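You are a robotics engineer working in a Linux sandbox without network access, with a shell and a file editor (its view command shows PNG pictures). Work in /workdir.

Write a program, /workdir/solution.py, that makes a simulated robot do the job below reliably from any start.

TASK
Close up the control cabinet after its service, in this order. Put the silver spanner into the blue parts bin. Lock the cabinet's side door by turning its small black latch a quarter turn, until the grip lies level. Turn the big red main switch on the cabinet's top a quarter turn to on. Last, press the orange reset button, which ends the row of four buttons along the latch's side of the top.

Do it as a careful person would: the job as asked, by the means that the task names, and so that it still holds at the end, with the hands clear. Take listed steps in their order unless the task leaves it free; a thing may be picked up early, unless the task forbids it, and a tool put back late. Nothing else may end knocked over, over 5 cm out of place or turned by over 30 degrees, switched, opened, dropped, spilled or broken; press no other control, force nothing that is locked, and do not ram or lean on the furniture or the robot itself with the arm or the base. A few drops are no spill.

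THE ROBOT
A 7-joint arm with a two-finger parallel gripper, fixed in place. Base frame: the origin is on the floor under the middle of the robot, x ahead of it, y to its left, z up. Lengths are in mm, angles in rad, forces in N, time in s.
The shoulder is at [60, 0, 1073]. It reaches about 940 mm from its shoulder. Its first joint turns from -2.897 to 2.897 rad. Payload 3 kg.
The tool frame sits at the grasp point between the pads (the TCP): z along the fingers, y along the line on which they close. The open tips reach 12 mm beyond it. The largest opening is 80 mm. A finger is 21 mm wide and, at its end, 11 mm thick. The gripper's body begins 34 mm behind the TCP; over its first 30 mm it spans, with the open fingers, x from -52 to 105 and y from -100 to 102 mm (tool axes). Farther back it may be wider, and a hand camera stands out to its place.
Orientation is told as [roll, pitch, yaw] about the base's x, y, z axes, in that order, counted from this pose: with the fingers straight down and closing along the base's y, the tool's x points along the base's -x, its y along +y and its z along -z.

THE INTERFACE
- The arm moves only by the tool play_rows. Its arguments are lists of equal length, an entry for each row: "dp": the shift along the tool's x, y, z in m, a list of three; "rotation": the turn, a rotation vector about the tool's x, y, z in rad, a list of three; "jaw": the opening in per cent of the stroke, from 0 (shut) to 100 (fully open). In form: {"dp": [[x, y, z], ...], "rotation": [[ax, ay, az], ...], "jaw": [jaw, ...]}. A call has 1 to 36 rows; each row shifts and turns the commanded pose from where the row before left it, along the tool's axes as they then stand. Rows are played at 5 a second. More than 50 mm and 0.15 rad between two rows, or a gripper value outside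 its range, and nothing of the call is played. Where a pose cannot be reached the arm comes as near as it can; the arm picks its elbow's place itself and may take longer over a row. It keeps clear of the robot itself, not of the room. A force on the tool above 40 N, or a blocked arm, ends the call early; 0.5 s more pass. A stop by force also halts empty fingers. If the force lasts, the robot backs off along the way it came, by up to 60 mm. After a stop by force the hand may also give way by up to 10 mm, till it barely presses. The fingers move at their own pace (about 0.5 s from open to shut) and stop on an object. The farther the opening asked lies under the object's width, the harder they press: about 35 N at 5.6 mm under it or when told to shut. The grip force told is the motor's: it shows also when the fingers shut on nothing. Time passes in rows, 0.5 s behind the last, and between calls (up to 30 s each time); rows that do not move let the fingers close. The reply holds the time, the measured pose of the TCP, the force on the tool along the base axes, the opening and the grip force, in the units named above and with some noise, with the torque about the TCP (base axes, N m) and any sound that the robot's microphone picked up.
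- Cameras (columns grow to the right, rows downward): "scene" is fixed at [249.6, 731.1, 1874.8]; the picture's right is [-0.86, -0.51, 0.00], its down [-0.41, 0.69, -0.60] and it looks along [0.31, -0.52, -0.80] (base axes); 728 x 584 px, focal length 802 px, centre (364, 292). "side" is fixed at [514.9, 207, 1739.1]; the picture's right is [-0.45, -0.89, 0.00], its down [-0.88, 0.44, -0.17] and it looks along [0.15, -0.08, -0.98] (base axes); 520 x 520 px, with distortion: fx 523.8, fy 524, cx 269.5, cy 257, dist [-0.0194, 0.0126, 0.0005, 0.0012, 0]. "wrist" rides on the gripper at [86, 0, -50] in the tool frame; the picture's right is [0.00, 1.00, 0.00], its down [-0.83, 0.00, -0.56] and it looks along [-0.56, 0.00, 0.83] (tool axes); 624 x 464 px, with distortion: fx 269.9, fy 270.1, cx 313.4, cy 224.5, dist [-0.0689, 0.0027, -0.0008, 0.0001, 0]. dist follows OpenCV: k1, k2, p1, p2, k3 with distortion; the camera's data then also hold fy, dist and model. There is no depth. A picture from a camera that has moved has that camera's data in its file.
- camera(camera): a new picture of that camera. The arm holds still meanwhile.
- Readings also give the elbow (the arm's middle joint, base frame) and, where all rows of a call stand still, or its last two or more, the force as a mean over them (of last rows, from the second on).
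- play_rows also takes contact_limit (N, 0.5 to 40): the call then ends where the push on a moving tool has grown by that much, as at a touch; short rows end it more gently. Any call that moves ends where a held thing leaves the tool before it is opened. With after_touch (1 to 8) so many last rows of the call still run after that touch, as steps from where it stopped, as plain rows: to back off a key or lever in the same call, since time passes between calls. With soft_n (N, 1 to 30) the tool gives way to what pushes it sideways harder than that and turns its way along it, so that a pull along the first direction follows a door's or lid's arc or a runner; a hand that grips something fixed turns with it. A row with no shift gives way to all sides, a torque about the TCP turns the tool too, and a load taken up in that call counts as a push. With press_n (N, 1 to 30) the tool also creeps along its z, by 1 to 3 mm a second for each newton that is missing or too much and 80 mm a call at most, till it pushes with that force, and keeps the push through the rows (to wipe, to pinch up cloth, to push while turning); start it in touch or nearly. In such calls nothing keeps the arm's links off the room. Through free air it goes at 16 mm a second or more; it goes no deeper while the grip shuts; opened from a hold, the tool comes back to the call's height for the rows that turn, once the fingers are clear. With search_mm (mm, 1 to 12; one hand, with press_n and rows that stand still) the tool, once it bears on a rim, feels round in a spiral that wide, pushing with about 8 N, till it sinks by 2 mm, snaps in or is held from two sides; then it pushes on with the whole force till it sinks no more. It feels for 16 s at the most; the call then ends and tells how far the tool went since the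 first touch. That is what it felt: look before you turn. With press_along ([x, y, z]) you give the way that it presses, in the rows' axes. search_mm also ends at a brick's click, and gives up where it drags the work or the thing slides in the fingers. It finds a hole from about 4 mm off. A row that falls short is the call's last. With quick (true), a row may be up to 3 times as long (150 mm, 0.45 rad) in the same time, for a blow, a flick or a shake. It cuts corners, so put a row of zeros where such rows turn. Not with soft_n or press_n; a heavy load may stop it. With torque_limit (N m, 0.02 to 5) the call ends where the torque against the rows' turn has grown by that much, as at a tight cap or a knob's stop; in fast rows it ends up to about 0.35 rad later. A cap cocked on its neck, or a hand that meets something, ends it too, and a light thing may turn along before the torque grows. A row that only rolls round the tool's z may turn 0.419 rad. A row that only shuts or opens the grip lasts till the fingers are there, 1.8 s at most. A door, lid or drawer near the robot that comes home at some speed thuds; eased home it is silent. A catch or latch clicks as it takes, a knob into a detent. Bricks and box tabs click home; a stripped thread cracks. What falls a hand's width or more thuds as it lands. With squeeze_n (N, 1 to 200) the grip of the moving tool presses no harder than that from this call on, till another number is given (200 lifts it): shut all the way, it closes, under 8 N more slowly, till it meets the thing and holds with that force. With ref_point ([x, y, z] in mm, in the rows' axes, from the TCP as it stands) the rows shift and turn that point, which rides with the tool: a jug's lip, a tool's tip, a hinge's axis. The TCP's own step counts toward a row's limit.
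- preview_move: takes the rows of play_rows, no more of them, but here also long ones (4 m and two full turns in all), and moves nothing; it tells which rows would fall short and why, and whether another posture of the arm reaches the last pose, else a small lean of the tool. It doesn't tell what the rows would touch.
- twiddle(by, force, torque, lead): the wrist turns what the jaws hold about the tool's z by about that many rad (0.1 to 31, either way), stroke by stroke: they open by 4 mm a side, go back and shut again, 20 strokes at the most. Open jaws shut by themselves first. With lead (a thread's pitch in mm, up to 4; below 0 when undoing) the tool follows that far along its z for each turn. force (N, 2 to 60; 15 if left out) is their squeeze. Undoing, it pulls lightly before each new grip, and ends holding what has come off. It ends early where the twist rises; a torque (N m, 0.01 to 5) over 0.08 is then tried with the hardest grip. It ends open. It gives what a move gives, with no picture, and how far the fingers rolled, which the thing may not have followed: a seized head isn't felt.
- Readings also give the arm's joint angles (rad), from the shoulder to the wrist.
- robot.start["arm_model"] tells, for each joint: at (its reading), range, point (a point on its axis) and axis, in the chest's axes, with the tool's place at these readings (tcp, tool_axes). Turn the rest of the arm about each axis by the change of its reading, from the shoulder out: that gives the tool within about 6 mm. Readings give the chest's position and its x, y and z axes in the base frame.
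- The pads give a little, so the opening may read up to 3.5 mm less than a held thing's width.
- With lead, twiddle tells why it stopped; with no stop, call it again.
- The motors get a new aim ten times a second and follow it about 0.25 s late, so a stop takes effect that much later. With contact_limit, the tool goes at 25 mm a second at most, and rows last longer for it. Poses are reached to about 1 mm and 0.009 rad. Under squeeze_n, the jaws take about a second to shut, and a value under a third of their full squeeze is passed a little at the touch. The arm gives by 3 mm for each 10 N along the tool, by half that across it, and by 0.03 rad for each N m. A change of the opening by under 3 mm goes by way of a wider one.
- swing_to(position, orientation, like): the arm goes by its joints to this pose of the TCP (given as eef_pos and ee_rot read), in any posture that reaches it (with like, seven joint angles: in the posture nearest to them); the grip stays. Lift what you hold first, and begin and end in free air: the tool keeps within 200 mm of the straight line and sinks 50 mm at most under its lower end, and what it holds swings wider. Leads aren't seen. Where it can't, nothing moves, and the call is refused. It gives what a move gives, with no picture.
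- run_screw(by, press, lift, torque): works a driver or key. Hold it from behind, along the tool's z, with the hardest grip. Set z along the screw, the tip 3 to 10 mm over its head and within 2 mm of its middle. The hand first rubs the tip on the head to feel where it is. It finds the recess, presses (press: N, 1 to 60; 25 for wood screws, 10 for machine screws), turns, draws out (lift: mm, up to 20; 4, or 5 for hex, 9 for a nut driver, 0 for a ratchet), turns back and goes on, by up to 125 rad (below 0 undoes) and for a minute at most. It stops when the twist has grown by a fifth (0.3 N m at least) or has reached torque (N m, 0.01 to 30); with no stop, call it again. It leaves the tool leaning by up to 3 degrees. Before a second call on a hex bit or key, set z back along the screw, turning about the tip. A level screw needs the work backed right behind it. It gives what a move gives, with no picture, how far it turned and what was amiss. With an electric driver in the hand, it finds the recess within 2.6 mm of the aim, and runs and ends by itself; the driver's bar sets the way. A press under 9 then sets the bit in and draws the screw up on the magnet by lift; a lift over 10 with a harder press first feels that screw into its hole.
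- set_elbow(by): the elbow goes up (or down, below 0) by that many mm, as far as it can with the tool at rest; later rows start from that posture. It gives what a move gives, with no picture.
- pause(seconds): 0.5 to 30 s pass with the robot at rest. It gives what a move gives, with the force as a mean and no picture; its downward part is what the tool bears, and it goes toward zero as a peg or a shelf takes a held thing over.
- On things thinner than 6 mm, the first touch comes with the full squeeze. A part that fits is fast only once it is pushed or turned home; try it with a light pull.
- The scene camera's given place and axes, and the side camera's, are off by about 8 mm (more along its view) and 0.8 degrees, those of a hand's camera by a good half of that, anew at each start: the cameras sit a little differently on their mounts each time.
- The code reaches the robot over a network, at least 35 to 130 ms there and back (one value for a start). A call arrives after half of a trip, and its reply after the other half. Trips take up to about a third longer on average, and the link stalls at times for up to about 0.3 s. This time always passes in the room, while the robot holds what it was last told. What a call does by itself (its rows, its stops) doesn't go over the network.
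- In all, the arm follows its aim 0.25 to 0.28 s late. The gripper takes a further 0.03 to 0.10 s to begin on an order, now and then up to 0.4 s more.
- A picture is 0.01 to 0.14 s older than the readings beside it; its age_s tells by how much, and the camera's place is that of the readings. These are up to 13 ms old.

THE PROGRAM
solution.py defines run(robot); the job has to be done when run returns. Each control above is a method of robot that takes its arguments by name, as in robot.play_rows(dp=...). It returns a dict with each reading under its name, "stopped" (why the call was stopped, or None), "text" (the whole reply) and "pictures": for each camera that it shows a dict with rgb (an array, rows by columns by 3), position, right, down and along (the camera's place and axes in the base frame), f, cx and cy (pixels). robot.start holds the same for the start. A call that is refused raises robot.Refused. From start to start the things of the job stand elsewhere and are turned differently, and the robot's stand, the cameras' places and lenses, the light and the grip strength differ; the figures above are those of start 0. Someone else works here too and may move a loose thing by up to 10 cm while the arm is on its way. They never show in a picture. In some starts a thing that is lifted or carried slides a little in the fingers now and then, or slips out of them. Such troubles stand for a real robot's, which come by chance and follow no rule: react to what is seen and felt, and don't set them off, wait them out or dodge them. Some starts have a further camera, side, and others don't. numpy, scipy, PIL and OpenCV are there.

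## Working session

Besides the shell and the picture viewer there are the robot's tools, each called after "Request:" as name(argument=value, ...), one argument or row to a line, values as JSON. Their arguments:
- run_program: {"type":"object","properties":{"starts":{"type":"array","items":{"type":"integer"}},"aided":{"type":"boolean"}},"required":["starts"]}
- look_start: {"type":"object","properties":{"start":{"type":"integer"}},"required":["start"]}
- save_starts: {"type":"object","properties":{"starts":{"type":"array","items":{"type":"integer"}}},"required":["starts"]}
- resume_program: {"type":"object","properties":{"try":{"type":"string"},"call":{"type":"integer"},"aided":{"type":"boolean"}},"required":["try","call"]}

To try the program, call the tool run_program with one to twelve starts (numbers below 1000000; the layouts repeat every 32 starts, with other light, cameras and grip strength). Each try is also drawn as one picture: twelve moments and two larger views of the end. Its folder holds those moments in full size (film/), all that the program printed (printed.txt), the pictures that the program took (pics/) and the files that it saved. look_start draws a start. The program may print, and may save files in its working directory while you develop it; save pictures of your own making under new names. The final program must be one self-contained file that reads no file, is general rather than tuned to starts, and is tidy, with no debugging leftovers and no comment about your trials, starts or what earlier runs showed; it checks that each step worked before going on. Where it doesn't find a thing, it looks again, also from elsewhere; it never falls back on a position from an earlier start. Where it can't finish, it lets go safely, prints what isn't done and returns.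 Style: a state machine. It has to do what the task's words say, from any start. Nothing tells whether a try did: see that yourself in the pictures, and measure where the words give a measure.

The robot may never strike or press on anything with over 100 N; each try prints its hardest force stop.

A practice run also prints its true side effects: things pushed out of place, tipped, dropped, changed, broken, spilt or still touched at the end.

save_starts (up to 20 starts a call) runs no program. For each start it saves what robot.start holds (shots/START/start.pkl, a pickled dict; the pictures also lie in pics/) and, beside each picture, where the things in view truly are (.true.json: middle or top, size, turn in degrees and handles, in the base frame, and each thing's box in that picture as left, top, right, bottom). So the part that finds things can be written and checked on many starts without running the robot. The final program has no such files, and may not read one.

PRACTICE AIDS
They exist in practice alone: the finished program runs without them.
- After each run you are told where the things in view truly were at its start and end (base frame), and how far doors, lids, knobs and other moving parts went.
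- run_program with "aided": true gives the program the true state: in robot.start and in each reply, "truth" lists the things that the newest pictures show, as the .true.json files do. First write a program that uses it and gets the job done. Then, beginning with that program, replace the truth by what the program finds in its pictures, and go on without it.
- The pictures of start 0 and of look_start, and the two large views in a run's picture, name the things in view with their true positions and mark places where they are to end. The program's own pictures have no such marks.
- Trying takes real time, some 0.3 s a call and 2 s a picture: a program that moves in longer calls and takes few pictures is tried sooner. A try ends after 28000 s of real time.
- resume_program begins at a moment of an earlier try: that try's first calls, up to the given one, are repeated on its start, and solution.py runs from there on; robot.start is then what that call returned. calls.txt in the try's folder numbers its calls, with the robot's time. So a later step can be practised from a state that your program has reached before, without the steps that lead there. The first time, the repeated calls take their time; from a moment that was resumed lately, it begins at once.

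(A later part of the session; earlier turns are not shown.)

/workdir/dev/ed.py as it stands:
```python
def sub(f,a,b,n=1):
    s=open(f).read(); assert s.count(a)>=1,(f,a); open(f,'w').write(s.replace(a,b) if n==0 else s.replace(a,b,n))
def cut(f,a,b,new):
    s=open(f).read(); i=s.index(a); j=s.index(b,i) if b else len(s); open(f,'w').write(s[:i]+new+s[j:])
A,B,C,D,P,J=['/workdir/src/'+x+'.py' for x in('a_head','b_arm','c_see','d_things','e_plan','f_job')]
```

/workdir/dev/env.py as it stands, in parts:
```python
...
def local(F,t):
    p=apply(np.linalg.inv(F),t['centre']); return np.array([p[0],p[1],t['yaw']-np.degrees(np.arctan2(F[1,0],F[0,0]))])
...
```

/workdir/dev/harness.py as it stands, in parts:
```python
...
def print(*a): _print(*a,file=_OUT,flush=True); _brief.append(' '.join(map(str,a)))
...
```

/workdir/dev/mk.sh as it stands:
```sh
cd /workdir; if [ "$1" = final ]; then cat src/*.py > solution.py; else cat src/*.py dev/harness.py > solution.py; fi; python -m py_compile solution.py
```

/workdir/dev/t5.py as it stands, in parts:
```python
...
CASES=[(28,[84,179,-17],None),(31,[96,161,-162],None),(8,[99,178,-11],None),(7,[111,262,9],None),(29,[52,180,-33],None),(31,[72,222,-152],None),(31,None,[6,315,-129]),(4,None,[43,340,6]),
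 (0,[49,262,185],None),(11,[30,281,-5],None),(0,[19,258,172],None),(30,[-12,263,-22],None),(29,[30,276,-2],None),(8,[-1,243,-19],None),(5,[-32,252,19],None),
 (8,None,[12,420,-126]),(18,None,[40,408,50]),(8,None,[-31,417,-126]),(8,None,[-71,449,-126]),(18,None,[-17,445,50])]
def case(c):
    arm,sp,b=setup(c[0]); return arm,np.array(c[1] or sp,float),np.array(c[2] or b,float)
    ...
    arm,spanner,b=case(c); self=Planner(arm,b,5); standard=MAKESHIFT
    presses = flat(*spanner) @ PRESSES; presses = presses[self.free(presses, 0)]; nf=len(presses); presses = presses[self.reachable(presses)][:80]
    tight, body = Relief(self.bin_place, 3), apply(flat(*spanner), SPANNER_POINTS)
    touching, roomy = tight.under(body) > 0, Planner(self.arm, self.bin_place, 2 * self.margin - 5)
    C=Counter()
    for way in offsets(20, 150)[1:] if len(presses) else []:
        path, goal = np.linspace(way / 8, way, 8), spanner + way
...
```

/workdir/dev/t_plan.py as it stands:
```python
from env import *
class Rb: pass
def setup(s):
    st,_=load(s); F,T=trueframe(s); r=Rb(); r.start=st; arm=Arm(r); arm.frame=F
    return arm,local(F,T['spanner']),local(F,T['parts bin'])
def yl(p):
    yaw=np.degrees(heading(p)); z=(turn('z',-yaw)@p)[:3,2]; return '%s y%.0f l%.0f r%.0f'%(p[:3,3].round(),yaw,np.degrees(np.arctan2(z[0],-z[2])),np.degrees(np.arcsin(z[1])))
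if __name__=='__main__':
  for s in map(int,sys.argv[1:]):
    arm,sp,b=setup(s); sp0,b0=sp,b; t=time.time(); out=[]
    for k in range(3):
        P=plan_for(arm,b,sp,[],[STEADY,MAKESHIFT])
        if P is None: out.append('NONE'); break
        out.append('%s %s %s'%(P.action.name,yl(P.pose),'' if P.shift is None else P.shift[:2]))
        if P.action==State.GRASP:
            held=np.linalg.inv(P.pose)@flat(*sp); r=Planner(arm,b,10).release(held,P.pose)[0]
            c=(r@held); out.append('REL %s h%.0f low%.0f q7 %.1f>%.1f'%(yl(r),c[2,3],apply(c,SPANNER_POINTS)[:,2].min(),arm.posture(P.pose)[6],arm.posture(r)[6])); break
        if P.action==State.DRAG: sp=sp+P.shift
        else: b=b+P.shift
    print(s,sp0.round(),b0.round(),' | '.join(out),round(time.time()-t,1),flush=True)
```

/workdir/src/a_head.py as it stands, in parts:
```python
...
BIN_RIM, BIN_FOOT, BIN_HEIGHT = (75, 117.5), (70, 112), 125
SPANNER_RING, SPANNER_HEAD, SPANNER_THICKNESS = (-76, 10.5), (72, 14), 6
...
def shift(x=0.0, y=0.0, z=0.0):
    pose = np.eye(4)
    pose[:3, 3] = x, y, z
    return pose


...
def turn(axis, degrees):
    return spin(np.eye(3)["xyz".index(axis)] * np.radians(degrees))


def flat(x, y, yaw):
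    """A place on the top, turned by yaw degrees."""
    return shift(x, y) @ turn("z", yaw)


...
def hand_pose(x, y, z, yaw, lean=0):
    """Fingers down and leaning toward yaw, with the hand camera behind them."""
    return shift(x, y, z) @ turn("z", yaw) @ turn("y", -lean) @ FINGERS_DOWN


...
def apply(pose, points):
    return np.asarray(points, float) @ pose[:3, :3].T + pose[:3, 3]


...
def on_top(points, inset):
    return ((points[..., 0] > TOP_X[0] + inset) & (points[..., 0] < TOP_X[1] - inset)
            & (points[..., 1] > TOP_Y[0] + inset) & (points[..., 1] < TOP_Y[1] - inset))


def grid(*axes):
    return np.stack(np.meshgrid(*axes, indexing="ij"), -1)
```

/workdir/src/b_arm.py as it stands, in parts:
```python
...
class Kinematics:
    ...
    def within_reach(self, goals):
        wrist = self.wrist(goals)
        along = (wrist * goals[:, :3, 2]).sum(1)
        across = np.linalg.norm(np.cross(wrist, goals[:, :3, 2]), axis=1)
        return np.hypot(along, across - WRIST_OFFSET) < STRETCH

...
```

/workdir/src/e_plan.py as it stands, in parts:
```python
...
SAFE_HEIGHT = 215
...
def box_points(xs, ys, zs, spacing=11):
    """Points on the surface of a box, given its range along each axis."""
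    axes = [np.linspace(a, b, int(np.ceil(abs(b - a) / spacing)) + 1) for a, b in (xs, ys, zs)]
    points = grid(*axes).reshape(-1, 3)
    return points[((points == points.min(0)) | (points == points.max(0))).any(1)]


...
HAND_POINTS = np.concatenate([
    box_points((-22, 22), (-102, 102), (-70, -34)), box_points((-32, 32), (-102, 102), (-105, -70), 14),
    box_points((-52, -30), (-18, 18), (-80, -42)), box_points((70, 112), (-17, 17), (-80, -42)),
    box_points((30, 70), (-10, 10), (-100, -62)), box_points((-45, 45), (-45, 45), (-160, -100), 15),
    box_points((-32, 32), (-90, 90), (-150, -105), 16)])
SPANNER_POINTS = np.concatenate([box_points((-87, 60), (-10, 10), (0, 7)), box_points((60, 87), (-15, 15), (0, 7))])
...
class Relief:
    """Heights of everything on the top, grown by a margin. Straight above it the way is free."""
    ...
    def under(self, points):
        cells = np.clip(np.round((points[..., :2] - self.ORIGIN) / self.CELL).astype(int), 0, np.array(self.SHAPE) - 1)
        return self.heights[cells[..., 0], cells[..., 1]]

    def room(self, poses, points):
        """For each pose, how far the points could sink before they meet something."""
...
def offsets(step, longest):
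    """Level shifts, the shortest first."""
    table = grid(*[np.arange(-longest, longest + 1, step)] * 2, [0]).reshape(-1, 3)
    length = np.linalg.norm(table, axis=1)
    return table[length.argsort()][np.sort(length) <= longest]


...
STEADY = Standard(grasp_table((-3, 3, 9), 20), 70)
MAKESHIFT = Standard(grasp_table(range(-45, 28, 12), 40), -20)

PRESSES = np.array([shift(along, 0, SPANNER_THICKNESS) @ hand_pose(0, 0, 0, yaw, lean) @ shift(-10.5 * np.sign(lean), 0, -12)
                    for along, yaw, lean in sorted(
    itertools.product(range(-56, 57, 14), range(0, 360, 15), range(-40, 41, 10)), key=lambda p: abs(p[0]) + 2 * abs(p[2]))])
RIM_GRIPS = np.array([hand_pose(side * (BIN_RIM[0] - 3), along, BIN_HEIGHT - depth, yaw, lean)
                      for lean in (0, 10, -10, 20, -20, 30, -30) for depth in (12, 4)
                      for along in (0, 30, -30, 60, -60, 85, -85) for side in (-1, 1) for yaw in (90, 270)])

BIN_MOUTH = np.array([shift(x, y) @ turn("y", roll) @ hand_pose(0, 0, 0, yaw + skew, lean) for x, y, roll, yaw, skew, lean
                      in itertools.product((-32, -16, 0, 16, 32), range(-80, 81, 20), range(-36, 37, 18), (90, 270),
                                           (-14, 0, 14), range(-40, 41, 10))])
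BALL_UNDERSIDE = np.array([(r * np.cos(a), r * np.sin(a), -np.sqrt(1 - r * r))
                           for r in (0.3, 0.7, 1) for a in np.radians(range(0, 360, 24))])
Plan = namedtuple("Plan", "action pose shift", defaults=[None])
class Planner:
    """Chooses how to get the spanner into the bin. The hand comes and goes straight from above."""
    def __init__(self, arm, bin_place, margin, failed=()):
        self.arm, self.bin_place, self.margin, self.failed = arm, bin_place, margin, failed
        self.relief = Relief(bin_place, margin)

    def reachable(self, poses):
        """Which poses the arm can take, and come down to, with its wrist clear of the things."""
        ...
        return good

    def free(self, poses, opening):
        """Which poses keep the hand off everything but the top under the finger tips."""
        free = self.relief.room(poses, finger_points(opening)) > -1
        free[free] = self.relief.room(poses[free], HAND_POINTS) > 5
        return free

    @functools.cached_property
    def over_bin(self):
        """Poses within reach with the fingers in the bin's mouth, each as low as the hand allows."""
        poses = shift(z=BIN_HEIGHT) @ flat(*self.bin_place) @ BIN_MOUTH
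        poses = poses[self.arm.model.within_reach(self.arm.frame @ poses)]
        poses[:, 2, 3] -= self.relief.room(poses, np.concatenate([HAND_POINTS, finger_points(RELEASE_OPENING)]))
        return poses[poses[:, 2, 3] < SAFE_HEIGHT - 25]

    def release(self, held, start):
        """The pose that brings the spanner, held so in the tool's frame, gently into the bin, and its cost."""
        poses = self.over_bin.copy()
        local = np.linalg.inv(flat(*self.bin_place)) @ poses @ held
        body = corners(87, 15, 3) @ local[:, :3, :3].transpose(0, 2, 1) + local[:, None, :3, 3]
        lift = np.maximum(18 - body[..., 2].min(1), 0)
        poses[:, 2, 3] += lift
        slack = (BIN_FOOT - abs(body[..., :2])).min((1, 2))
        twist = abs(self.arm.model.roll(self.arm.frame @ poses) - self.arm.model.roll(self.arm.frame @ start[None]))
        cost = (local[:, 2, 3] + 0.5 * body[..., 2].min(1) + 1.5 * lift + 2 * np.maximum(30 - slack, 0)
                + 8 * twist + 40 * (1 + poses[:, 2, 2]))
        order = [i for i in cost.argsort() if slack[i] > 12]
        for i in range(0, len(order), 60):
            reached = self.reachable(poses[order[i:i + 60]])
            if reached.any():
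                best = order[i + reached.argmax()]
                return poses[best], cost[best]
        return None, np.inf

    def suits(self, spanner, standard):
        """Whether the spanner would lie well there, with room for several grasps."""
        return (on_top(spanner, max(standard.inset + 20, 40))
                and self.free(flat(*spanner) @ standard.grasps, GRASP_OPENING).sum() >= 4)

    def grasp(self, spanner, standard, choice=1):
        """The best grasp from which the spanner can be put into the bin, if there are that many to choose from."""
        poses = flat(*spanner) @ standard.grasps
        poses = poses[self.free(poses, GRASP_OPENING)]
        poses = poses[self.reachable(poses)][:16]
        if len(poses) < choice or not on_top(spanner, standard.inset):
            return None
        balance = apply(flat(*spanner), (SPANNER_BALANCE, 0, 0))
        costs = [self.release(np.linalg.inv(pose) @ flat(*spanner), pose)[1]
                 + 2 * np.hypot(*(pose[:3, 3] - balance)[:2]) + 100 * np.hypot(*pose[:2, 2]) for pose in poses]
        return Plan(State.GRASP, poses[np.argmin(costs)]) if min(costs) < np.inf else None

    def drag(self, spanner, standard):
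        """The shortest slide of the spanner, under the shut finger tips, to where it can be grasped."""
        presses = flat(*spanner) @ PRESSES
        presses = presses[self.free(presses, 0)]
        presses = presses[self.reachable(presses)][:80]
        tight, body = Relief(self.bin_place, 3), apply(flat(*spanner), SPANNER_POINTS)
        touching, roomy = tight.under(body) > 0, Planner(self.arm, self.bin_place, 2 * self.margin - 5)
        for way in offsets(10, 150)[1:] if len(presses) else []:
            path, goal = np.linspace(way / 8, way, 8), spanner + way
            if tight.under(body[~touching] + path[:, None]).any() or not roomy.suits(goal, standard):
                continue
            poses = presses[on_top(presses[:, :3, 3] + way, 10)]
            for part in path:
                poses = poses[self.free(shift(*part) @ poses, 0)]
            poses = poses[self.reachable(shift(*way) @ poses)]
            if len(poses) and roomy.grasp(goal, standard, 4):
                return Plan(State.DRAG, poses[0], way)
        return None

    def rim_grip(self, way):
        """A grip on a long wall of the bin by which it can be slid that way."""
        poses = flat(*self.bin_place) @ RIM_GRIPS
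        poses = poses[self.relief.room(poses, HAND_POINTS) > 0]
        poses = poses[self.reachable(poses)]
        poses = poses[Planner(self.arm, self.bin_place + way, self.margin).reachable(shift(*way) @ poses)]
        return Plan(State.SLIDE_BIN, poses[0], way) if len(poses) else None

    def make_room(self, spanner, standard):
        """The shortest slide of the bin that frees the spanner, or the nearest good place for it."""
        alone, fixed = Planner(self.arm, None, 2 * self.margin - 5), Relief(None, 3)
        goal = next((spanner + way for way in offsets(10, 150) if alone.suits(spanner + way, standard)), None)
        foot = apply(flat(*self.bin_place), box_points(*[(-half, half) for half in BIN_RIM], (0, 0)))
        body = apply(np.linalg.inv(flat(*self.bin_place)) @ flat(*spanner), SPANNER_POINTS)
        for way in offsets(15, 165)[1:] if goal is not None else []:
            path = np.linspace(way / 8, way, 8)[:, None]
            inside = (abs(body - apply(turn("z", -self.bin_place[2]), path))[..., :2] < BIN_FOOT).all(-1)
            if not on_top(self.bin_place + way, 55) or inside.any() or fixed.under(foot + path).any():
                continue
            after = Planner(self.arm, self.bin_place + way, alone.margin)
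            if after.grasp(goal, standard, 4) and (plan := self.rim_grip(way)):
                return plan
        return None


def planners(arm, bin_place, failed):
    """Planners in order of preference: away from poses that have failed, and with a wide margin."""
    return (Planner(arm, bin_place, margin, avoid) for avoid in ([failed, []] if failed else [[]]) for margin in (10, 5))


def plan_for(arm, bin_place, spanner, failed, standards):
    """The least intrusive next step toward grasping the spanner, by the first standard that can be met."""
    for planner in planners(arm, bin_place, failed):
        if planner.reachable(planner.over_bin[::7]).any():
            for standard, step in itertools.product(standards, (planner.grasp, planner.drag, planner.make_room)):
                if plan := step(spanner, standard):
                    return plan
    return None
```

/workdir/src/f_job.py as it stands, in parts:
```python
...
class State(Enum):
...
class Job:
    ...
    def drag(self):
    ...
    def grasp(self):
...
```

```bash
cd /workdir; cat > /tmp/e8.py <<'EOF'
import sys; sys.path.insert(0,'dev')
from ed import *
cut(P,'PRESSES = ','RIM_GRIPS','''PRESSES = np.array([
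    shift(along, 0, SPANNER_THICKNESS) @ hand_pose(0, 0, 0, yaw, lean) @ shift(-10.5 * np.sign(lean), 0, -12)
    for along, yaw, lean in sorted(itertools.product(range(-70, 57, 14), range(0, 360, 15), range(-60, 41, 10)),
                                   key=lambda choice: abs(choice[0]) + 2 * abs(choice[2]))])
''')
sub(P,'''        self.relief = Relief(bin_place, margin)
''','''        self.relief = Relief(bin_place, margin)
        self.spare_grasps = 4 if margin > 5 else 1
''')
sub(P,"GRASP_OPENING).sum() >= 4)","GRASP_OPENING).sum() >= self.spare_grasps)")
sub(P,"roomy.grasp(goal, standard, 4)","roomy.grasp(goal, standard, roomy.spare_grasps)")
sub(P,'''    def release(self, held, start):''','''    @functools.cached_property
    def bin_in_reach(self):
        return self.reachable(self.over_bin[::5]).any()

    def release(self, held, start):''')
sub(P,"if len(poses) < choice or not on_top(spanner, standard.inset):","if len(poses) < choice or not on_top(spanner, standard.inset) or not self.bin_in_reach:")
sub(P,"if len(presses) else []:","if len(presses) and self.bin_in_reach else []:")
cut(P,'    def make_room(','def planners(','''    def bin_slides(self, spanner, step):
        """Shifts of the bin that run it into nothing, the shortest first, each with a planner for what follows."""
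        fixed = Relief(None, 3)
        foot = apply(flat(*self.bin_place), box_points(*[(-half, half) for half in BIN_RIM], (0, 0)))
        body = apply(np.linalg.inv(flat(*self.bin_place)) @ flat(*spanner), SPANNER_POINTS)
        for way in offsets(step, 165)[1:]:
            path = np.linspace(way / 8, way, 8)[:, None]
            inside = (abs(body - apply(turn("z", -self.bin_place[2]), path))[..., :2] < BIN_FOOT).all(-1)
            if on_top(self.bin_place + way, 55) and not inside.any() and not fixed.under(foot + path).any():
                yield way, Planner(self.arm, self.bin_place + way, 2 * self.margin - 5)

    def make_room(self, spanner, standard):
        """The shortest slide of the bin that lets the spanner be stowed, from the nearest good place for it."""
        alone = Planner(self.arm, None, 2 * self.margin - 5)
        goal = next((spanner + way for way in offsets(10, 150) if alone.suits(spanner + way, standard)), None)
        for way, after in self.bin_slides(spanner, 15) if goal is not None else []:
            if after.grasp(goal, standard, after.spare_grasps) and (plan := self.rim_grip(way)):
                return plan
        return None

    def make_room_to_drag(self, spanner, standard):
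        """The shortest slide of the bin after which the spanner can be dragged out."""
        for way, after in self.bin_slides(spanner, 20):
            if after.drag(spanner, standard) and (plan := self.rim_grip(way)):
                return plan
        return None


''')
cut(P,'''        if planner.reachable(planner.over_bin[::7]).any():''','''    return None''','''        steps = itertools.product(standards, (planner.grasp, planner.drag, planner.make_room))
        for standard, step in (*steps, (MAKESHIFT, planner.make_room_to_drag)):
            if plan := step(spanner, standard):
                return plan
''')
EOF
python /tmp/e8.py; cd dev; cat > t6.py <<'EOF'
from t5 import *
for c in CASES[int(sys.argv[1])::2]:
    arm,sp,b=case(c); b2=b; out=[]
    for k in range(7):
        tt=time.time(); P=plan_for(arm,b,sp,[],[STEADY,MAKESHIFT] if k<4 else [MAKESHIFT])
        if P is None: out.append('NONE %.0fs'%(time.time()-tt)); break
        out.append('%s %s %s %.0fs'%(P.action.name[0],yl(P.pose),'' if P.shift is None else P.shift[:2],time.time()-tt))
        if P.action==State.GRASP: break
        if P.action==State.DRAG: sp=sp+P.shift
        else: b=b+P.shift
    if np.linalg.norm(b-b2)>15 and Planner(arm,b,8).rim_grip(b2-b) is None: out.append('NORETURN')
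    print(c,' | '.join(out),flush=True)
EOF
export OMP_NUM_THREADS=1; (timeout 570 python t6.py 0 > /tmp/p0.txt 2>&1 &  timeout 570 python t6.py 1 > /tmp/p1.txt 2>&1; wait); cat /tmp/p0.txt /tmp/p1.txt | sed 's/  */ /g'
```

```text
(28, [84, 179, -17], None) S [-94. 286. 113.] y82 l10 r-0 [-25 95] 13s | D [ 71. 183. 22.] y-167 l-40 r0 [-60 -10] 1s | G [ 27. 168. 15.] y163 l-20 r0 0s
(8, [99, 178, -11], None) D [ 31. 192. 22.] y-146 l-40 r0 [-120 -10] 34s | G [-65. 177. 15.] y-11 l20 r-0 3s
(29, [52, 180, -33], None) NONE 61s
(31, None, [6, 315, -129]) S [-105. 313. 113.] y-39 l10 r0 [-25 15] 53s | D [-26. 173. 22.] y-71 l-40 r0 [-50 -20] 59s | D [-34. 156. 18.] y49 l0 r0 [-60 10] 13s | G [-83. 167. 15.] y4 l20 r0 14s
(0, [49, 262, 185], None) S [-28. 284. 113.] y-0 l20 r0 [-5 35] 3s | D [ 50. 268. 21.] y80 l20 r0 [ 0 -70] 1s | G [ 46. 192. 12.] y-175 l0 r0 1s
(0, [19, 258, 172], None) S [-28. 284. 113.] y-0 l20 r0 [-5 35] 2s | D [ 20. 264. 21.] y82 l20 r0 [ 0 -60] 1s | G [ 16. 198. 12.] y172 l0 r0 1s
(29, [30, 276, -2], None) NONE 2s
(5, [-32, 252, 19], None) S [-59. 263. 121.] y36 l30 r-0 [-5 35] 5s | D [-101. 234. 21.] y124 l20 r0 [ 50 -60] 1s | G [ 21. 193. 15.] y-161 l-20 r-0 0s
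(18, None, [40, 408, 50]) NONE 251s
(31, [96, 161, -162], None) D [ 56. 146. 22.] y-102 l-50 r-0 [-50 10] 31s | D [ 13. 163. 20.] y33 l10 r0 [-70 0] 1s | G [-27. 170. 14.] y-162 l-10 r0 0s
(7, [111, 262, 9], None) S [-34. 303. 113.] y169 l0 r0 [-5 35] 9s | D [113. 267. 21.] y69 l20 r0 [-70 -60] 1s | G [ 44. 202. 14.] y9 l10 r-0 1s
(31, [72, 222, -152], None) D [ 20. 195. 22.] y-152 l-50 r-0 [-20 -30] 20s | D [ 9. 171. 20.] y43 l10 r-0 [-40 -30] 1s | G [ 9. 161. 14.] y-152 l-10 r-0 0s
(4, None, [43, 340, 6]) S [-22. 273. 113.] y96 l10 r-0 [35 -5] 5s | D [ -7. 194. 22.] y-75 l-50 r0 [-60 -10] 6s | D [-54. 186. 18.] y-0 l0 r0 [-10 -20] 1s | G [-19. 166. 15.] y180 l-20 r0 1s
(11, [30, 281, -5], None) S [ 3. 321. 113.] y-8 l0 r0 [-25 15] 8s | D [ 30. 279. 22.] y-95 l-50 r-0 [ 0 -70] 7s | G [ 27. 211. 15.] y-5 l20 r0 0s
(30, [-12, 263, -22], None) S [-58. 304. 113.] y-23 l10 r0 [35 35] 5s | D [-11. 269. 21.] y83 l20 r0 [-10 -60] 2s | G [-19. 202. 12.] y158 l0 r0 1s
(8, [-1, 243, -19], None) NONE 52s
(8, None, [12, 420, -126]) NONE 56s
(8, None, [-31, 417, -126]) NONE 61s
```

```bash
cd /workdir; cat > /tmp/e9.py <<'EOF'
import sys; sys.path.insert(0,'dev')
from ed import *
sub(P,"table = grid(*[np.arange(-longest, longest + 1, step)] * 2, [0]).reshape(-1, 3)","table = step * grid(*[np.arange(-(longest // step), longest // step + 1)] * 2, [0]).reshape(-1, 3)")
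cut(P,'BIN_MOUTH = ','BALL_UNDERSIDE','''

def mouth_table():
    """Poses over the bin's mouth in its frame, those with the hand across it and nearest to upright first."""
    angles = sorted(itertools.product(range(-36, 37, 18), range(-84, 85, 14), range(-60, 61, 10), (90, 270)),
                    key=lambda a: (max(abs(a[1]), 14) + max(abs(a[2]), 40), abs(a[0]) + abs(a[2])))
    turns = [turn("y", roll) @ hand_pose(0, 0, 0, yaw + skew, lean) for roll, skew, lean, yaw in angles]
    places = [shift(x, y, BIN_HEIGHT) for x in range(-32, 33, 16) for y in range(-80, 81, 20)]
    return (np.array(places) @ np.array(turns)[:, None]).reshape(-1, 4, 4)


BIN_MOUTH = mouth_table()
''')
sub(P,'''        poses = shift(z=BIN_HEIGHT) @ flat(*self.bin_place) @ BIN_MOUTH
        poses = poses[self.arm.model.within_reach(self.arm.frame @ poses)]
''','''        poses = flat(*self.bin_place) @ BIN_MOUTH
        poses = poses[self.arm.model.within_reach(self.arm.frame @ poses)][:5000]
''')
sub(P,'''                + 8 * twist + 40 * (1 + poses[:, 2, 2]))''','''                + 8 * twist + 40 * (1 + poses[:, 2, 2]) + 200 * np.maximum(askew - 0.4, 0))''')
sub(P,'''        twist = abs(''','''        askew = np.arctan2(abs(local[:, 0, 0]), abs(local[:, 1, 0]))
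        twist = abs(''')
sub(P,"for along in (0, 30, -30, 60, -60, 85, -85)","for along in (0, 30, -30, 60, -60, 85, -85)")
sub(P,"for lean in (0, 10, -10, 20, -20, 30, -30) for depth","for lean in sorted(range(-50, 51, 10), key=abs) for depth")
EOF
python /tmp/e9.py; cd dev; cat > t7.py <<'EOF'
from t5 import *
L=CASES[15:]+[(s,None,None) for s in (0,2,8,16,18,22,24,29)]
for c in L[int(sys.argv[1])::2]:
    arm,sp,b=case(c); b2=b; out=[]
    for k in range(7):
        tt=time.time(); P=plan_for(arm,b,sp,[],[STEADY,MAKESHIFT] if k<4 else [MAKESHIFT])
        if P is None: out.append('NONE %.0fs'%(time.time()-tt)); break
        out.append('%s %s %s %.0fs'%(P.action.name[0],yl(P.pose),'' if P.shift is None else P.shift[:2],time.time()-tt))
        if P.action==State.GRASP:
            held=np.linalg.inv(P.pose)@flat(*sp); r=next(r for r in (p.release(held,P.pose)[0] for p in planners(arm,b,[])) if r is not None); l=np.linalg.inv(flat(*b))@r@held
            out.append('REL %s h%.0f low%.0f askew %.0f'%(yl(r),l[2,3],apply(l,SPANNER_POINTS)[:,2].min(),np.degrees(np.arctan2(abs(l[0,0]),abs(l[1,0]))))); break
        if P.action==State.DRAG: sp=sp+P.shift
        else: b=b+P.shift
    if np.linalg.norm(b-b2)>15 and Planner(arm,b,8).rim_grip(b2-b) is None: out.append('NORETURN')
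    print(c,' | '.join(out),flush=True)
EOF
export OMP_NUM_THREADS=1; (timeout 570 python t7.py 0 > /tmp/p0.txt 2>&1 &  timeout 570 python t7.py 1 > /tmp/p1.txt 2>&1; wait); cat /tmp/p0.txt /tmp/p1.txt | sed 's/  */ /g'
```

```text
(8, None, [12, 420, -126]) NONE 134s
(8, None, [-31, 417, -126]) D [ 19. 200. 20.] y30 l10 r0 [-20 -30] 1s | G [ 9. 166. 12.] y180 l0 r0 1s | REL [-50. 391. 154.] y163 l-49 r-31 h146 low85 askew 3
(18, None, [-17, 445, 50]) NONE 413s
(2, None, None) G [-36. 201. 12.] y-150 l0 r0 2s | REL [-20. 396. 123.] y-179 l-40 r0 h116 low60 askew 14
(16, None, None) G [-45. 189. 15.] y83 l-20 r-0 1s | REL [ 3. 384. 130.] y86 l50 r0 h122 low40 askew 14
(22, None, None) D [ 7. 155. 20.] y60 l10 r0 [40 0] 4s | G [ 46. 148. 14.] y180 l-10 r0 1s | REL [-45. 388. 130.] y-130 l-50 r0 h118 low62 askew 14
(29, None, None) D [-20. 245. 21.] y81 l20 r0 [ 0 -70] 2s | G [-18. 169. 14.] y-9 l-10 r-0 1s | REL [-28. 354. 130.] y91 l50 r-0 h121 low45 askew 14
(18, None, [40, 408, 50]) NONE 338s
(8, None, [-71, 449, -126]) G [ 29. 196. 15.] y180 l-20 r0 0s | REL [-74. 411. 148.] y92 l51 r-19 h146 low64 askew 18
(0, None, None) D [ 69. 217. 18.] y87 l0 r0 [-10 -60] 2s | G [ 43. 162. 12.] y162 l0 r0 2s | REL [ 37. 340. 126.] y-166 l-40 r0 h119 low63 askew 14
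(8, None, None) D [-24. 202. 20.] y45 l10 r0 [-60 -50] 2s | G [-31. 146. 12.] y180 l0 r0 1s | REL [-32. 358. 151.] y166 l-49 r-16 h141 low75 askew 12
(18, None, None) G [ 6. 159. 15.] y-0 l20 r0 1s | REL [ 46. 330. 151.] y-62 l-49 r16 h148 low66 askew 6
(24, None, None) D [-66. 217. 18.] y32 l0 r0 [ 30 -20] 2s | G [-33. 198. 12.] y-163 l0 r0 1s | REL [ 3. 350. 154.] y180 l-49 r-31 h146 low85 askew 3
```

```bash
cd /workdir; cat > /tmp/e10.py <<'EOF'
import sys; sys.path.insert(0,'dev')
from ed import *
cut(P,'def mouth_table():','BIN_MOUTH = mouth','''def mouth_table():
    """Poses in the bin's frame with the hand across its mouth, those nearest to upright first."""
    angles = sorted(itertools.product(range(-54, 55, 18), (-14, 0, 14), range(-60, 61, 10), (90, 270)),
                    key=lambda choice: np.hypot(choice[0], choice[2]))
    turns = [turn("y", roll) @ hand_pose(0, 0, 0, yaw + skew, lean) for roll, skew, lean, yaw in angles]
    places = [shift(x, y, BIN_HEIGHT) for x in (-40, -30, -16, 0, 16, 30, 40) for y in range(-80, 81, 20)]
    return (np.array(places) @ np.array(turns)[:, None]).reshape(-1, 4, 4)


''')
sub(P,"return poses[poses[:, 2, 3] < SAFE_HEIGHT - 25]","return poses[poses[:, 2, 3] < SAFE_HEIGHT]")
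sub(P,"[:5000]","[:8000]")
sub(P," + 200 * np.maximum(askew - 0.4, 0))"," + 400 * np.maximum(0.72 + poses[:, 2, 2], 0))")
sub(P,'''        askew = np.arctan2(abs(local[:, 0, 0]), abs(local[:, 1, 0]))
''','')
EOF
python /tmp/e10.py; cd dev; export OMP_NUM_THREADS=1; (timeout 300 python t7.py 0 > /tmp/p0.txt 2>&1 &  timeout 300 python t7.py 1 > /tmp/p1.txt 2>&1; wait); cat /tmp/p0.txt /tmp/p1.txt | sed 's/  */ /g'
```

```text
(8, None, [12, 420, -126]) NONE 134s
(8, None, [-31, 417, -126]) D [ 19. 200. 20.] y30 l10 r0 [-20 -30] 1s | G [ 9. 166. 12.] y180 l0 r0 1s | REL [-55. 385. 163.] y152 l-30 r-35 h153 low111 askew 1
(18, None, [40, 408, 50]) D [ 3. 159. 18.] y30 l0 r0 [40 30] 27s | D [ 43. 189. 18.] y30 l0 r0 [10 0] 14s | G [ 8. 189. 15.] y-0 l20 r0 12s | REL [ 60. 339. 165.] y156 l30 r-54 h161 low144 askew 8
(8, None, [-71, 449, -126]) G [ 29. 196. 15.] y180 l-20 r0 0s | REL [-95. 417. 164.] y130 l10 r-35 h155 low110 askew 1
(0, None, None) D [ 69. 217. 18.] y87 l0 r0 [-10 -60] 2s | G [ 43. 162. 12.] y162 l0 r0 2s | REL [ 37. 340. 126.] y-166 l-40 r0 h119 low63 askew 14
(8, None, None) D [-24. 202. 20.] y45 l10 r0 [-60 -50] 2s | G [-31. 146. 12.] y180 l0 r0 1s | REL [-32. 358. 150.] y137 l-20 r-36 h140 low110 askew 12
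(18, None, None) G [ 6. 159. 15.] y180 l-20 r0 1s | REL [ 31. 343. 149.] y129 l20 r-35 h141 low87 askew 8
(24, None, None) D [-66. 217. 18.] y32 l0 r0 [ 30 -20] 2s | G [-33. 198. 12.] y-163 l0 r0 1s | REL [ 3. 352. 156.] y169 l-30 r-35 h146 low105 askew 1
```

```bash
cd /workdir; grep -l "thud" runs/*/trace.txt; grep -h "thud" runs/0{0,1}*/trace.txt | cut -c1-200 | head; grep -il "thud" runs/*/printed.txt | head; for d in runs/01[2-9]* runs/02*; do [ -f $d/trace.txt ] && awk -v d=$(basename $d) '/^STOW/{s=1} /^CHECK_BIN/{s=0} s&&/contact_limit.: 4/{l=$0} END{if(l){match(l,/\[[^]]*\]/); p=substr(l,RSTART,RLENGTH); match(l,/tilt.*/); print d,p,substr(l,RSTART)}}' $d/trace.txt; done | awk '{printf "%s; ", $0}'
```

```text
runs/024_start20/trace.txt
runs/024_start22/trace.txt
runs/024_start29/trace.txt
runs/024_start20/printed.txt
runs/024_start22/printed.txt
runs/024_start29/printed.txt
012_start0 [ 78.5 339.4 138.6]       play_ 5 {'contact_limit': 4} [ 78.5 339.4 138.6] F [0.8, 0.4, -0.4] T 0.02 open 11.9 q [ 0.3  1.2 -0.1  0.9 -0.4  0.5 -1.9] t 157.7 ; 012_start15 [  1.1 371.7 129. ]       play_ 5 {'contact_limit': 4} [  1.1 371.7 129. ] F [0.1, -0.4, -1.5] T 0.04 open 12.0 q [ 1.   1.2  0.1  0.8 -0.9  0.9 -1.6] t 105.7 ; 013_start12 [ 17.5 296.5 105.6] tilt 31 vs 30; 013_start15 [ 24.  387.7 122.1] tilt 41 vs 40; 013_start24 [ 36.8 337.8 156.9] tilt 53 vs 51; 013_start3 [ -0.7 374.4 159. ] tilt 30 vs 30; 013_start9 [ 50.1 359.5 121. ] tilt 39 vs 40; 016_start12 [ 15.5 297.  105.4] tilt 30 vs 30; 016_start15 [ 23.2 388.1 123.5] tilt 41 vs 40; 016_start28 [-64.6 367.1 126.7] tilt 1 vs 70; 016_start3 [-20.  382.4 140.5] tilt 38 vs 38; 016_start4 [ -9.4 349.4 150.1] tilt 62 vs 62; 016_start5 [-58.2 332.5 135.5] tilt 59 vs 60; 016_start9 [ 49.8 354.4 114.5] tilt 30 vs 30; 018_start1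 [ -3.4 375.  117. ] tilt 69 vs 70; 018_start10 [ 77.4 354.3 121.2] tilt 41 vs 40; 018_start13 [  1.4 384.3 127.9] tilt 50 vs 50; 018_start18 [ 51.  306.5 154.9] tilt 76 vs 75; 018_start19 [ -0.9 378.1 117.5] tilt 41 vs 40; 018_start25 [ 39.9 344.4 130.5] tilt 40 vs 38; 018_start46 [ 70.3 280.9 146.4] tilt 61 vs 61; 018_start5 [-58.9 332.6 135.4] tilt 62 vs 60; 018_start7 [  0.2 369.2 117.8] tilt 34 vs 29; 022_start14 [ 47.7 327.2 143.2] tilt 125 vs 47; 024_start20 [ 16.4 376.5 130.7] tilt 51 vs 50; 024_start22 [-62.4 397.5 126.4] tilt 51 vs 50; 024_start23 [-33.4 407.6 138.7] tilt 26 vs 27; 024_start26 [ 14.8 354.2 141.4] tilt 53 vs 52; 024_start30 [ 23.7 347.8 116. ] tilt 139 vs 40; grep: runs/00*/trace.txt: No such file or directory
```

```bash
cd /workdir; for s in 20 22; do grep -n -B2 -A1 "thud" runs/024_start$s/trace.txt | cut -c1-220; done; tail -3 runs/024_start23/printed.txt | cut -c1-600
```

```text
69-      play_ 2  [-74.2 167.7 139.6] F [0.0, -1.0, -0.8] T 0.05 open 12.4 G 12.9 q [ 0.2  0.5 -0.2  2.1 -0.5  0.4 -1.8] t 94.2  inhand [43. -1. 27.] vs [41. -1. 27.] tilt 1 vs 0
70-      play_ 4  [-71.6 180.1 140.2] F [0.1, -0.4, -1.0] T 0.07 open 12.4 G 12.7 q [ 0.3  0.6 -0.2  1.8 -0.5  1.  -1.8] t 95.6  inhand [43. -1. 27.] vs [41. -1. 27.] tilt 19 vs 19
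71:      play_ 2  [-71.6 180.1 140.2] F [-0.5, -0.5, 0.5] T 0.03 open 40.0 q [ 0.3  0.6 -0.2  1.8 -0.5  1.  -1.8] t 96.7 ['heard: thud']  MOVED spanner [  -3.    0. -126.]
72-      play_ 5  [-70.3 181.  217.7] F [-0.4, 0.6, -1.0] T 0.07 open 40.0 q [ 0.3  0.5 -0.2  1.7 -0.4  1.1 -1.8] t 98.3  
154-      play_ 2  [ 22.5 146.9 119.7] F [0.3, 0.0, -0.4] T 0.04 open 12.8 G 12.9 q [ 0.6  1.   0.1  1.  -0.1  1.1 -2.5] t 211.1  inhand [23. -1.  8.] vs [25.  2.  8.] tilt 1 vs 0
155-      play_ 5  [  3.2 154.8 119.3] F [0.9, -0.8, -1.7] T 0.05 open 12.8 G 12.3 q [ 0.3  0.9  0.4  1.4  0.2  0.6 -2.8] t 212.7  inhand [24. -1.  8.] vs [25.  2.  8.] tilt 25 vs 25
156:      play_ 2  [  3.2 154.8 119.2] F [-0.4, -0.7, -0.9] T 0.02 open 39.7 q [ 0.3  0.9  0.4  1.4  0.2  0.6 -2.8] t 213.9 ['heard: thud']  MOVED spanner [  -1.    9. -108.]
157-      play_ 5  [  3.7 153.6 216.8] F [0.2, 0.3, 0.8] T 0.03 open 39.7 q [ 0.3  0.7  0.4  1.4  0.2  0.8 -2.8] t 215.4  
--
204-      play_ 2  [ 39.  165.1 124.4] F [-0.7, -0.2, -1.0] T 0.02 open 13.4 G 14.5 q [ 0.7  1.  -0.   1.  -0.1  0.9 -2.3] t 272.0  inhand [-15.  -1.   7.] vs [-13.   0.   7.] tilt 1 vs 0
205-      play_ 7  [ 61.6 188.7 122.6] F [0.1, 0.7, -0.1] T 0.03 open 13.4 G 14.0 q [ 0.3  1.1  0.4  1.3  0.1  0.4 -2.7] t 274.0  inhand [-15.  -1.   7.] vs [-13.   0.   7.] tilt 34 vs 34
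206:      play_ 2  [ 61.5 189.  123. ] F [-0.2, 0.4, -0.6] T 0.06 open 39.5 q [ 0.3  1.1  0.4  1.3  0.1  0.4 -2.7] t 275.2 ['heard: thud']  MOVED spanner [  -1.   17. -110.]
207-      play_ 5  [ 61.1 190.8 216.8] F [-0.2, -0.3, -0.4] T 0.02 open 39.5 q [ 0.3  0.9  0.4  1.3  0.1  0.5 -2.7] t 276.7  
.. GRASP STOW [ner80] CHECK_BIN SURVEY <[-32. 193.   3.] 1> CHOOSE GRASP [ner88] SURVEY <[ 53. 216.   3.] 1> CHOOSE GRASP STOW [ner129] CHECK_BIN SURVEY <[ 48. 209.   3.] 1> CHOOSE GRASP STOW [ner105] CHECK_BIN SURVEY <[ 55. 198.   3.] 1> CHOOSE GRASP STOW [ner122] CHECK_BIN RETURN_BIN REACH_LATCH The cabinet is closed up.
```

```bash
cd /workdir; cat > /tmp/e11.py <<'EOF'
import sys; sys.path.insert(0,'dev')
from ed import *
sub(P," + 40 * (1 + poses[:, 2, 2]) + 400 * np.maximum(0.72 + poses[:, 2, 2], 0))"," + 110 * (1 + poses[:, 2, 2]) ** 2)")
cut(P,'    def rim_grip(self, way):','    def bin_slides','''    @functools.cached_property
    def rim_grips(self):
        poses = flat(*self.bin_place) @ RIM_GRIPS
        poses = poses[self.relief.room(poses, HAND_POINTS) > 0]
        return poses[self.reachable(poses)]

    def rim_grip(self, way):
        """A grip on a long wall of the bin by which it can be slid that way."""
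        after = Planner(self.arm, self.bin_place + way, self.margin)
        poses = self.rim_grips[after.reachable(shift(*way) @ self.rim_grips)]
        return Plan(State.SLIDE_BIN, poses[0], way) if len(poses) else None

''')
sub(P,"for way in offsets(step, 165)[1:]:","for way in offsets(step, 165)[1:] if len(self.rim_grips) else []:")
sub(P,'''        presses = flat(*spanner) @ PRESSES
''','''        if not self.bin_in_reach:
            return None
        presses = flat(*spanner) @ PRESSES
''')
sub(P,"if len(presses) and self.bin_in_reach else []:","if len(presses) else []:")
sub(P,"for way in offsets(10, 150)[1:] if","for way in offsets(10, 150)[2:] if") if False else None
EOF
python /tmp/e11.py; cd dev; sed -i 's/^L=CASES.*/L=[(s,None,None) for s in range(32)]+CASES[15:]/' t7.py; export OMP_NUM_THREADS=1; (timeout 570 python t7.py 0 > /tmp/p0.txt 2>&1 &  timeout 570 python t7.py 1 > /tmp/p1.txt 2>&1; wait); cat /tmp/p0.txt /tmp/p1.txt | sed 's/  */ /g; s/, None, None//; s/D \[[^]]*\] y[^[]*/D /; s/S \[[^]]*\] y[^[]*/S /; s/askew.*//; s/REL \[[^]]*\]/REL/'
```

```text
(0) D [-10 -60] 2s | G [ 43. 162. 12.] y162 l0 r0 2s | REL y-166 l-40 r0 h119 low63 
(2) G [-36. 201. 12.] y-150 l0 r0 2s | REL y-179 l-40 r0 h116 low60 
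(4) S [-15 60] 2s | G [ 51. 196. 15.] y180 l-20 r0 1s | REL y82 l50 r-0 h128 low46 
(6) D [-20 -20] 2s | G [-14. 145. 15.] y180 l-20 r0 1s | REL y114 l50 r-0 h128 low46 
(8) D [-60 -50] 1s | G [-31. 146. 12.] y180 l0 r0 1s | REL y152 l-30 r-35 h142 low100 
(10) G [ 2. 182. 15.] y-144 l-20 r-0 1s | REL y-180 l-40 r0 h108 low78 
(12) S [-60 60] 4s | G [ 12. 153. 12.] y180 l0 r0 2s | REL y-148 l-30 r0 h102 low58 
(14) D [-70 40] 4s | G [-87. 172. 16.] y-180 l-40 r0 3s | REL y78 l20 r0 h93 low18 
(16) G [-45. 189. 12.] y83 l0 r0 2s | REL y89 l24 r-17 h136 low99 
(18) G [ 6. 159. 15.] y180 l-20 r0 1s | REL y129 l20 r-35 h141 low87 
(20) S [-105 60] 4s | G [ 5. 139. 14.] y0 l-10 r0 2s | REL y90 l10 r-0 h99 low69 
(22) D [40 0] 4s | G [ 46. 148. 14.] y-0 l10 r0 1s | REL y-130 l-30 r0 h108 low52 
(24) D [ 30 -20] 2s | G [-33. 198. 12.] y-163 l0 r0 1s | REL y169 l-30 r-35 h146 low105 
(26) D [-80 -40] 3s | G [-13. 173. 12.] y149 l0 r0 2s | REL y170 l-30 r-18 h129 low83 
(28) S [-15 60] 3s | G [ 6. 146. 14.] y-180 l-10 r0 1s | REL y85 l20 r-18 h125 low79 
(30) D [-30 -50] 3s | G [ 3. 146. 12.] y180 l0 r0 2s | REL y171 l-30 r0 h108 low64 
(8, None, [12, 420, -126]) NONE 0s
(8, None, [-31, 417, -126]) D [-20 -30] 1s | G [ 9. 166. 12.] y180 l0 r0 1s | REL y152 l-30 r-35 h153 low111 
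(18, None, [-17, 445, 50]) NONE 0s
(1) D [ 30 -40] 3s | G [-34. 190. 12.] y-179 l0 r0 2s | REL y96 l20 r-18 h127 low96 
(3) G [-19. 198. 12.] y38 l0 r0 1s | REL y165 l-34 r-17 h128 low78 
(5) D [ 30 -30] 1s | G [ -5. 166. 14.] y180 l10 r0 1s | REL y-130 l-50 r0 h121 low46 
(7) D [-20 -50] 3s | G [ 13. 170. 12.] y171 l0 r0 2s | REL y-177 l-20 r-0 h98 low69 
(9) S [ 0 90] 4s | G [ 6. 162. 12.] y180 l0 r0 2s | REL y-165 l-30 r-0 h105 low61 
(11) G [ 38. 192. 12.] y175 l0 r0 2s | REL y-174 l-40 r-0 h112 low56 
(13) D [ 0 -30] 4s | G [ 18. 161. 12.] y17 l0 r0 3s | REL y-77 l-50 r0 h120 low53 
(15) G [ 50. 187. 12.] y51 l0 r0 2s | REL y-180 l-40 r0 h116 low60 
(17) D [ 0 -50] 3s | G [-28. 146. 12.] y-0 l0 r0 2s | REL y-71 l-40 r-0 h119 low63 
(19) S [-90 90] 4s | D [ 0 10] 4s | G [ 6. 146. 12.] y0 l0 r0 2s | REL y-67 l-50 r0 h125 low58 
(21) G [ -7. 175. 14.] y33 l-10 r-0 2s | REL y90 l14 r-17 h117 low79 
(23) G [-36. 179. 12.] y136 l0 r0 2s | REL y95 l20 r-18 h127 low96 
(25) D [ 0 -40] 4s | G [ 37. 155. 12.] y-180 l0 r0 2s | REL y-166 l-40 r0 h112 low56 
(27) S [ 0 30] 5s | G [ -0. 180. 15.] y-168 l-20 r-0 0s | REL y77 l50 r-0 h122 low41 
(29) D [ 0 -70] 2s | G [-18. 169. 14.] y-9 l-10 r-0 1s | REL y91 l50 r-0 h121 low45 
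(31) D [-50 -10] 3s | G [-35. 166. 15.] y-176 l-20 r-0 1s | REL y130 l20 r-35 h131 low80 
(18, None, [40, 408, 50]) D [40 30] 19s | D [ 43. 189. 18.] y30 l0 r0 [10 0] 10s | G [ 8. 189. 15.] y-0 l20 r0 8s | REL y156 l30 r-54 h161 low144 
(8, None, [-71, 449, -126]) G [ 29. 196. 15.] y180 l-20 r0 0s | REL y130 l10 r-35 h155 low110 
```

```bash
cd /workdir; sh dev/mk.sh
```

```text
(no output)
```

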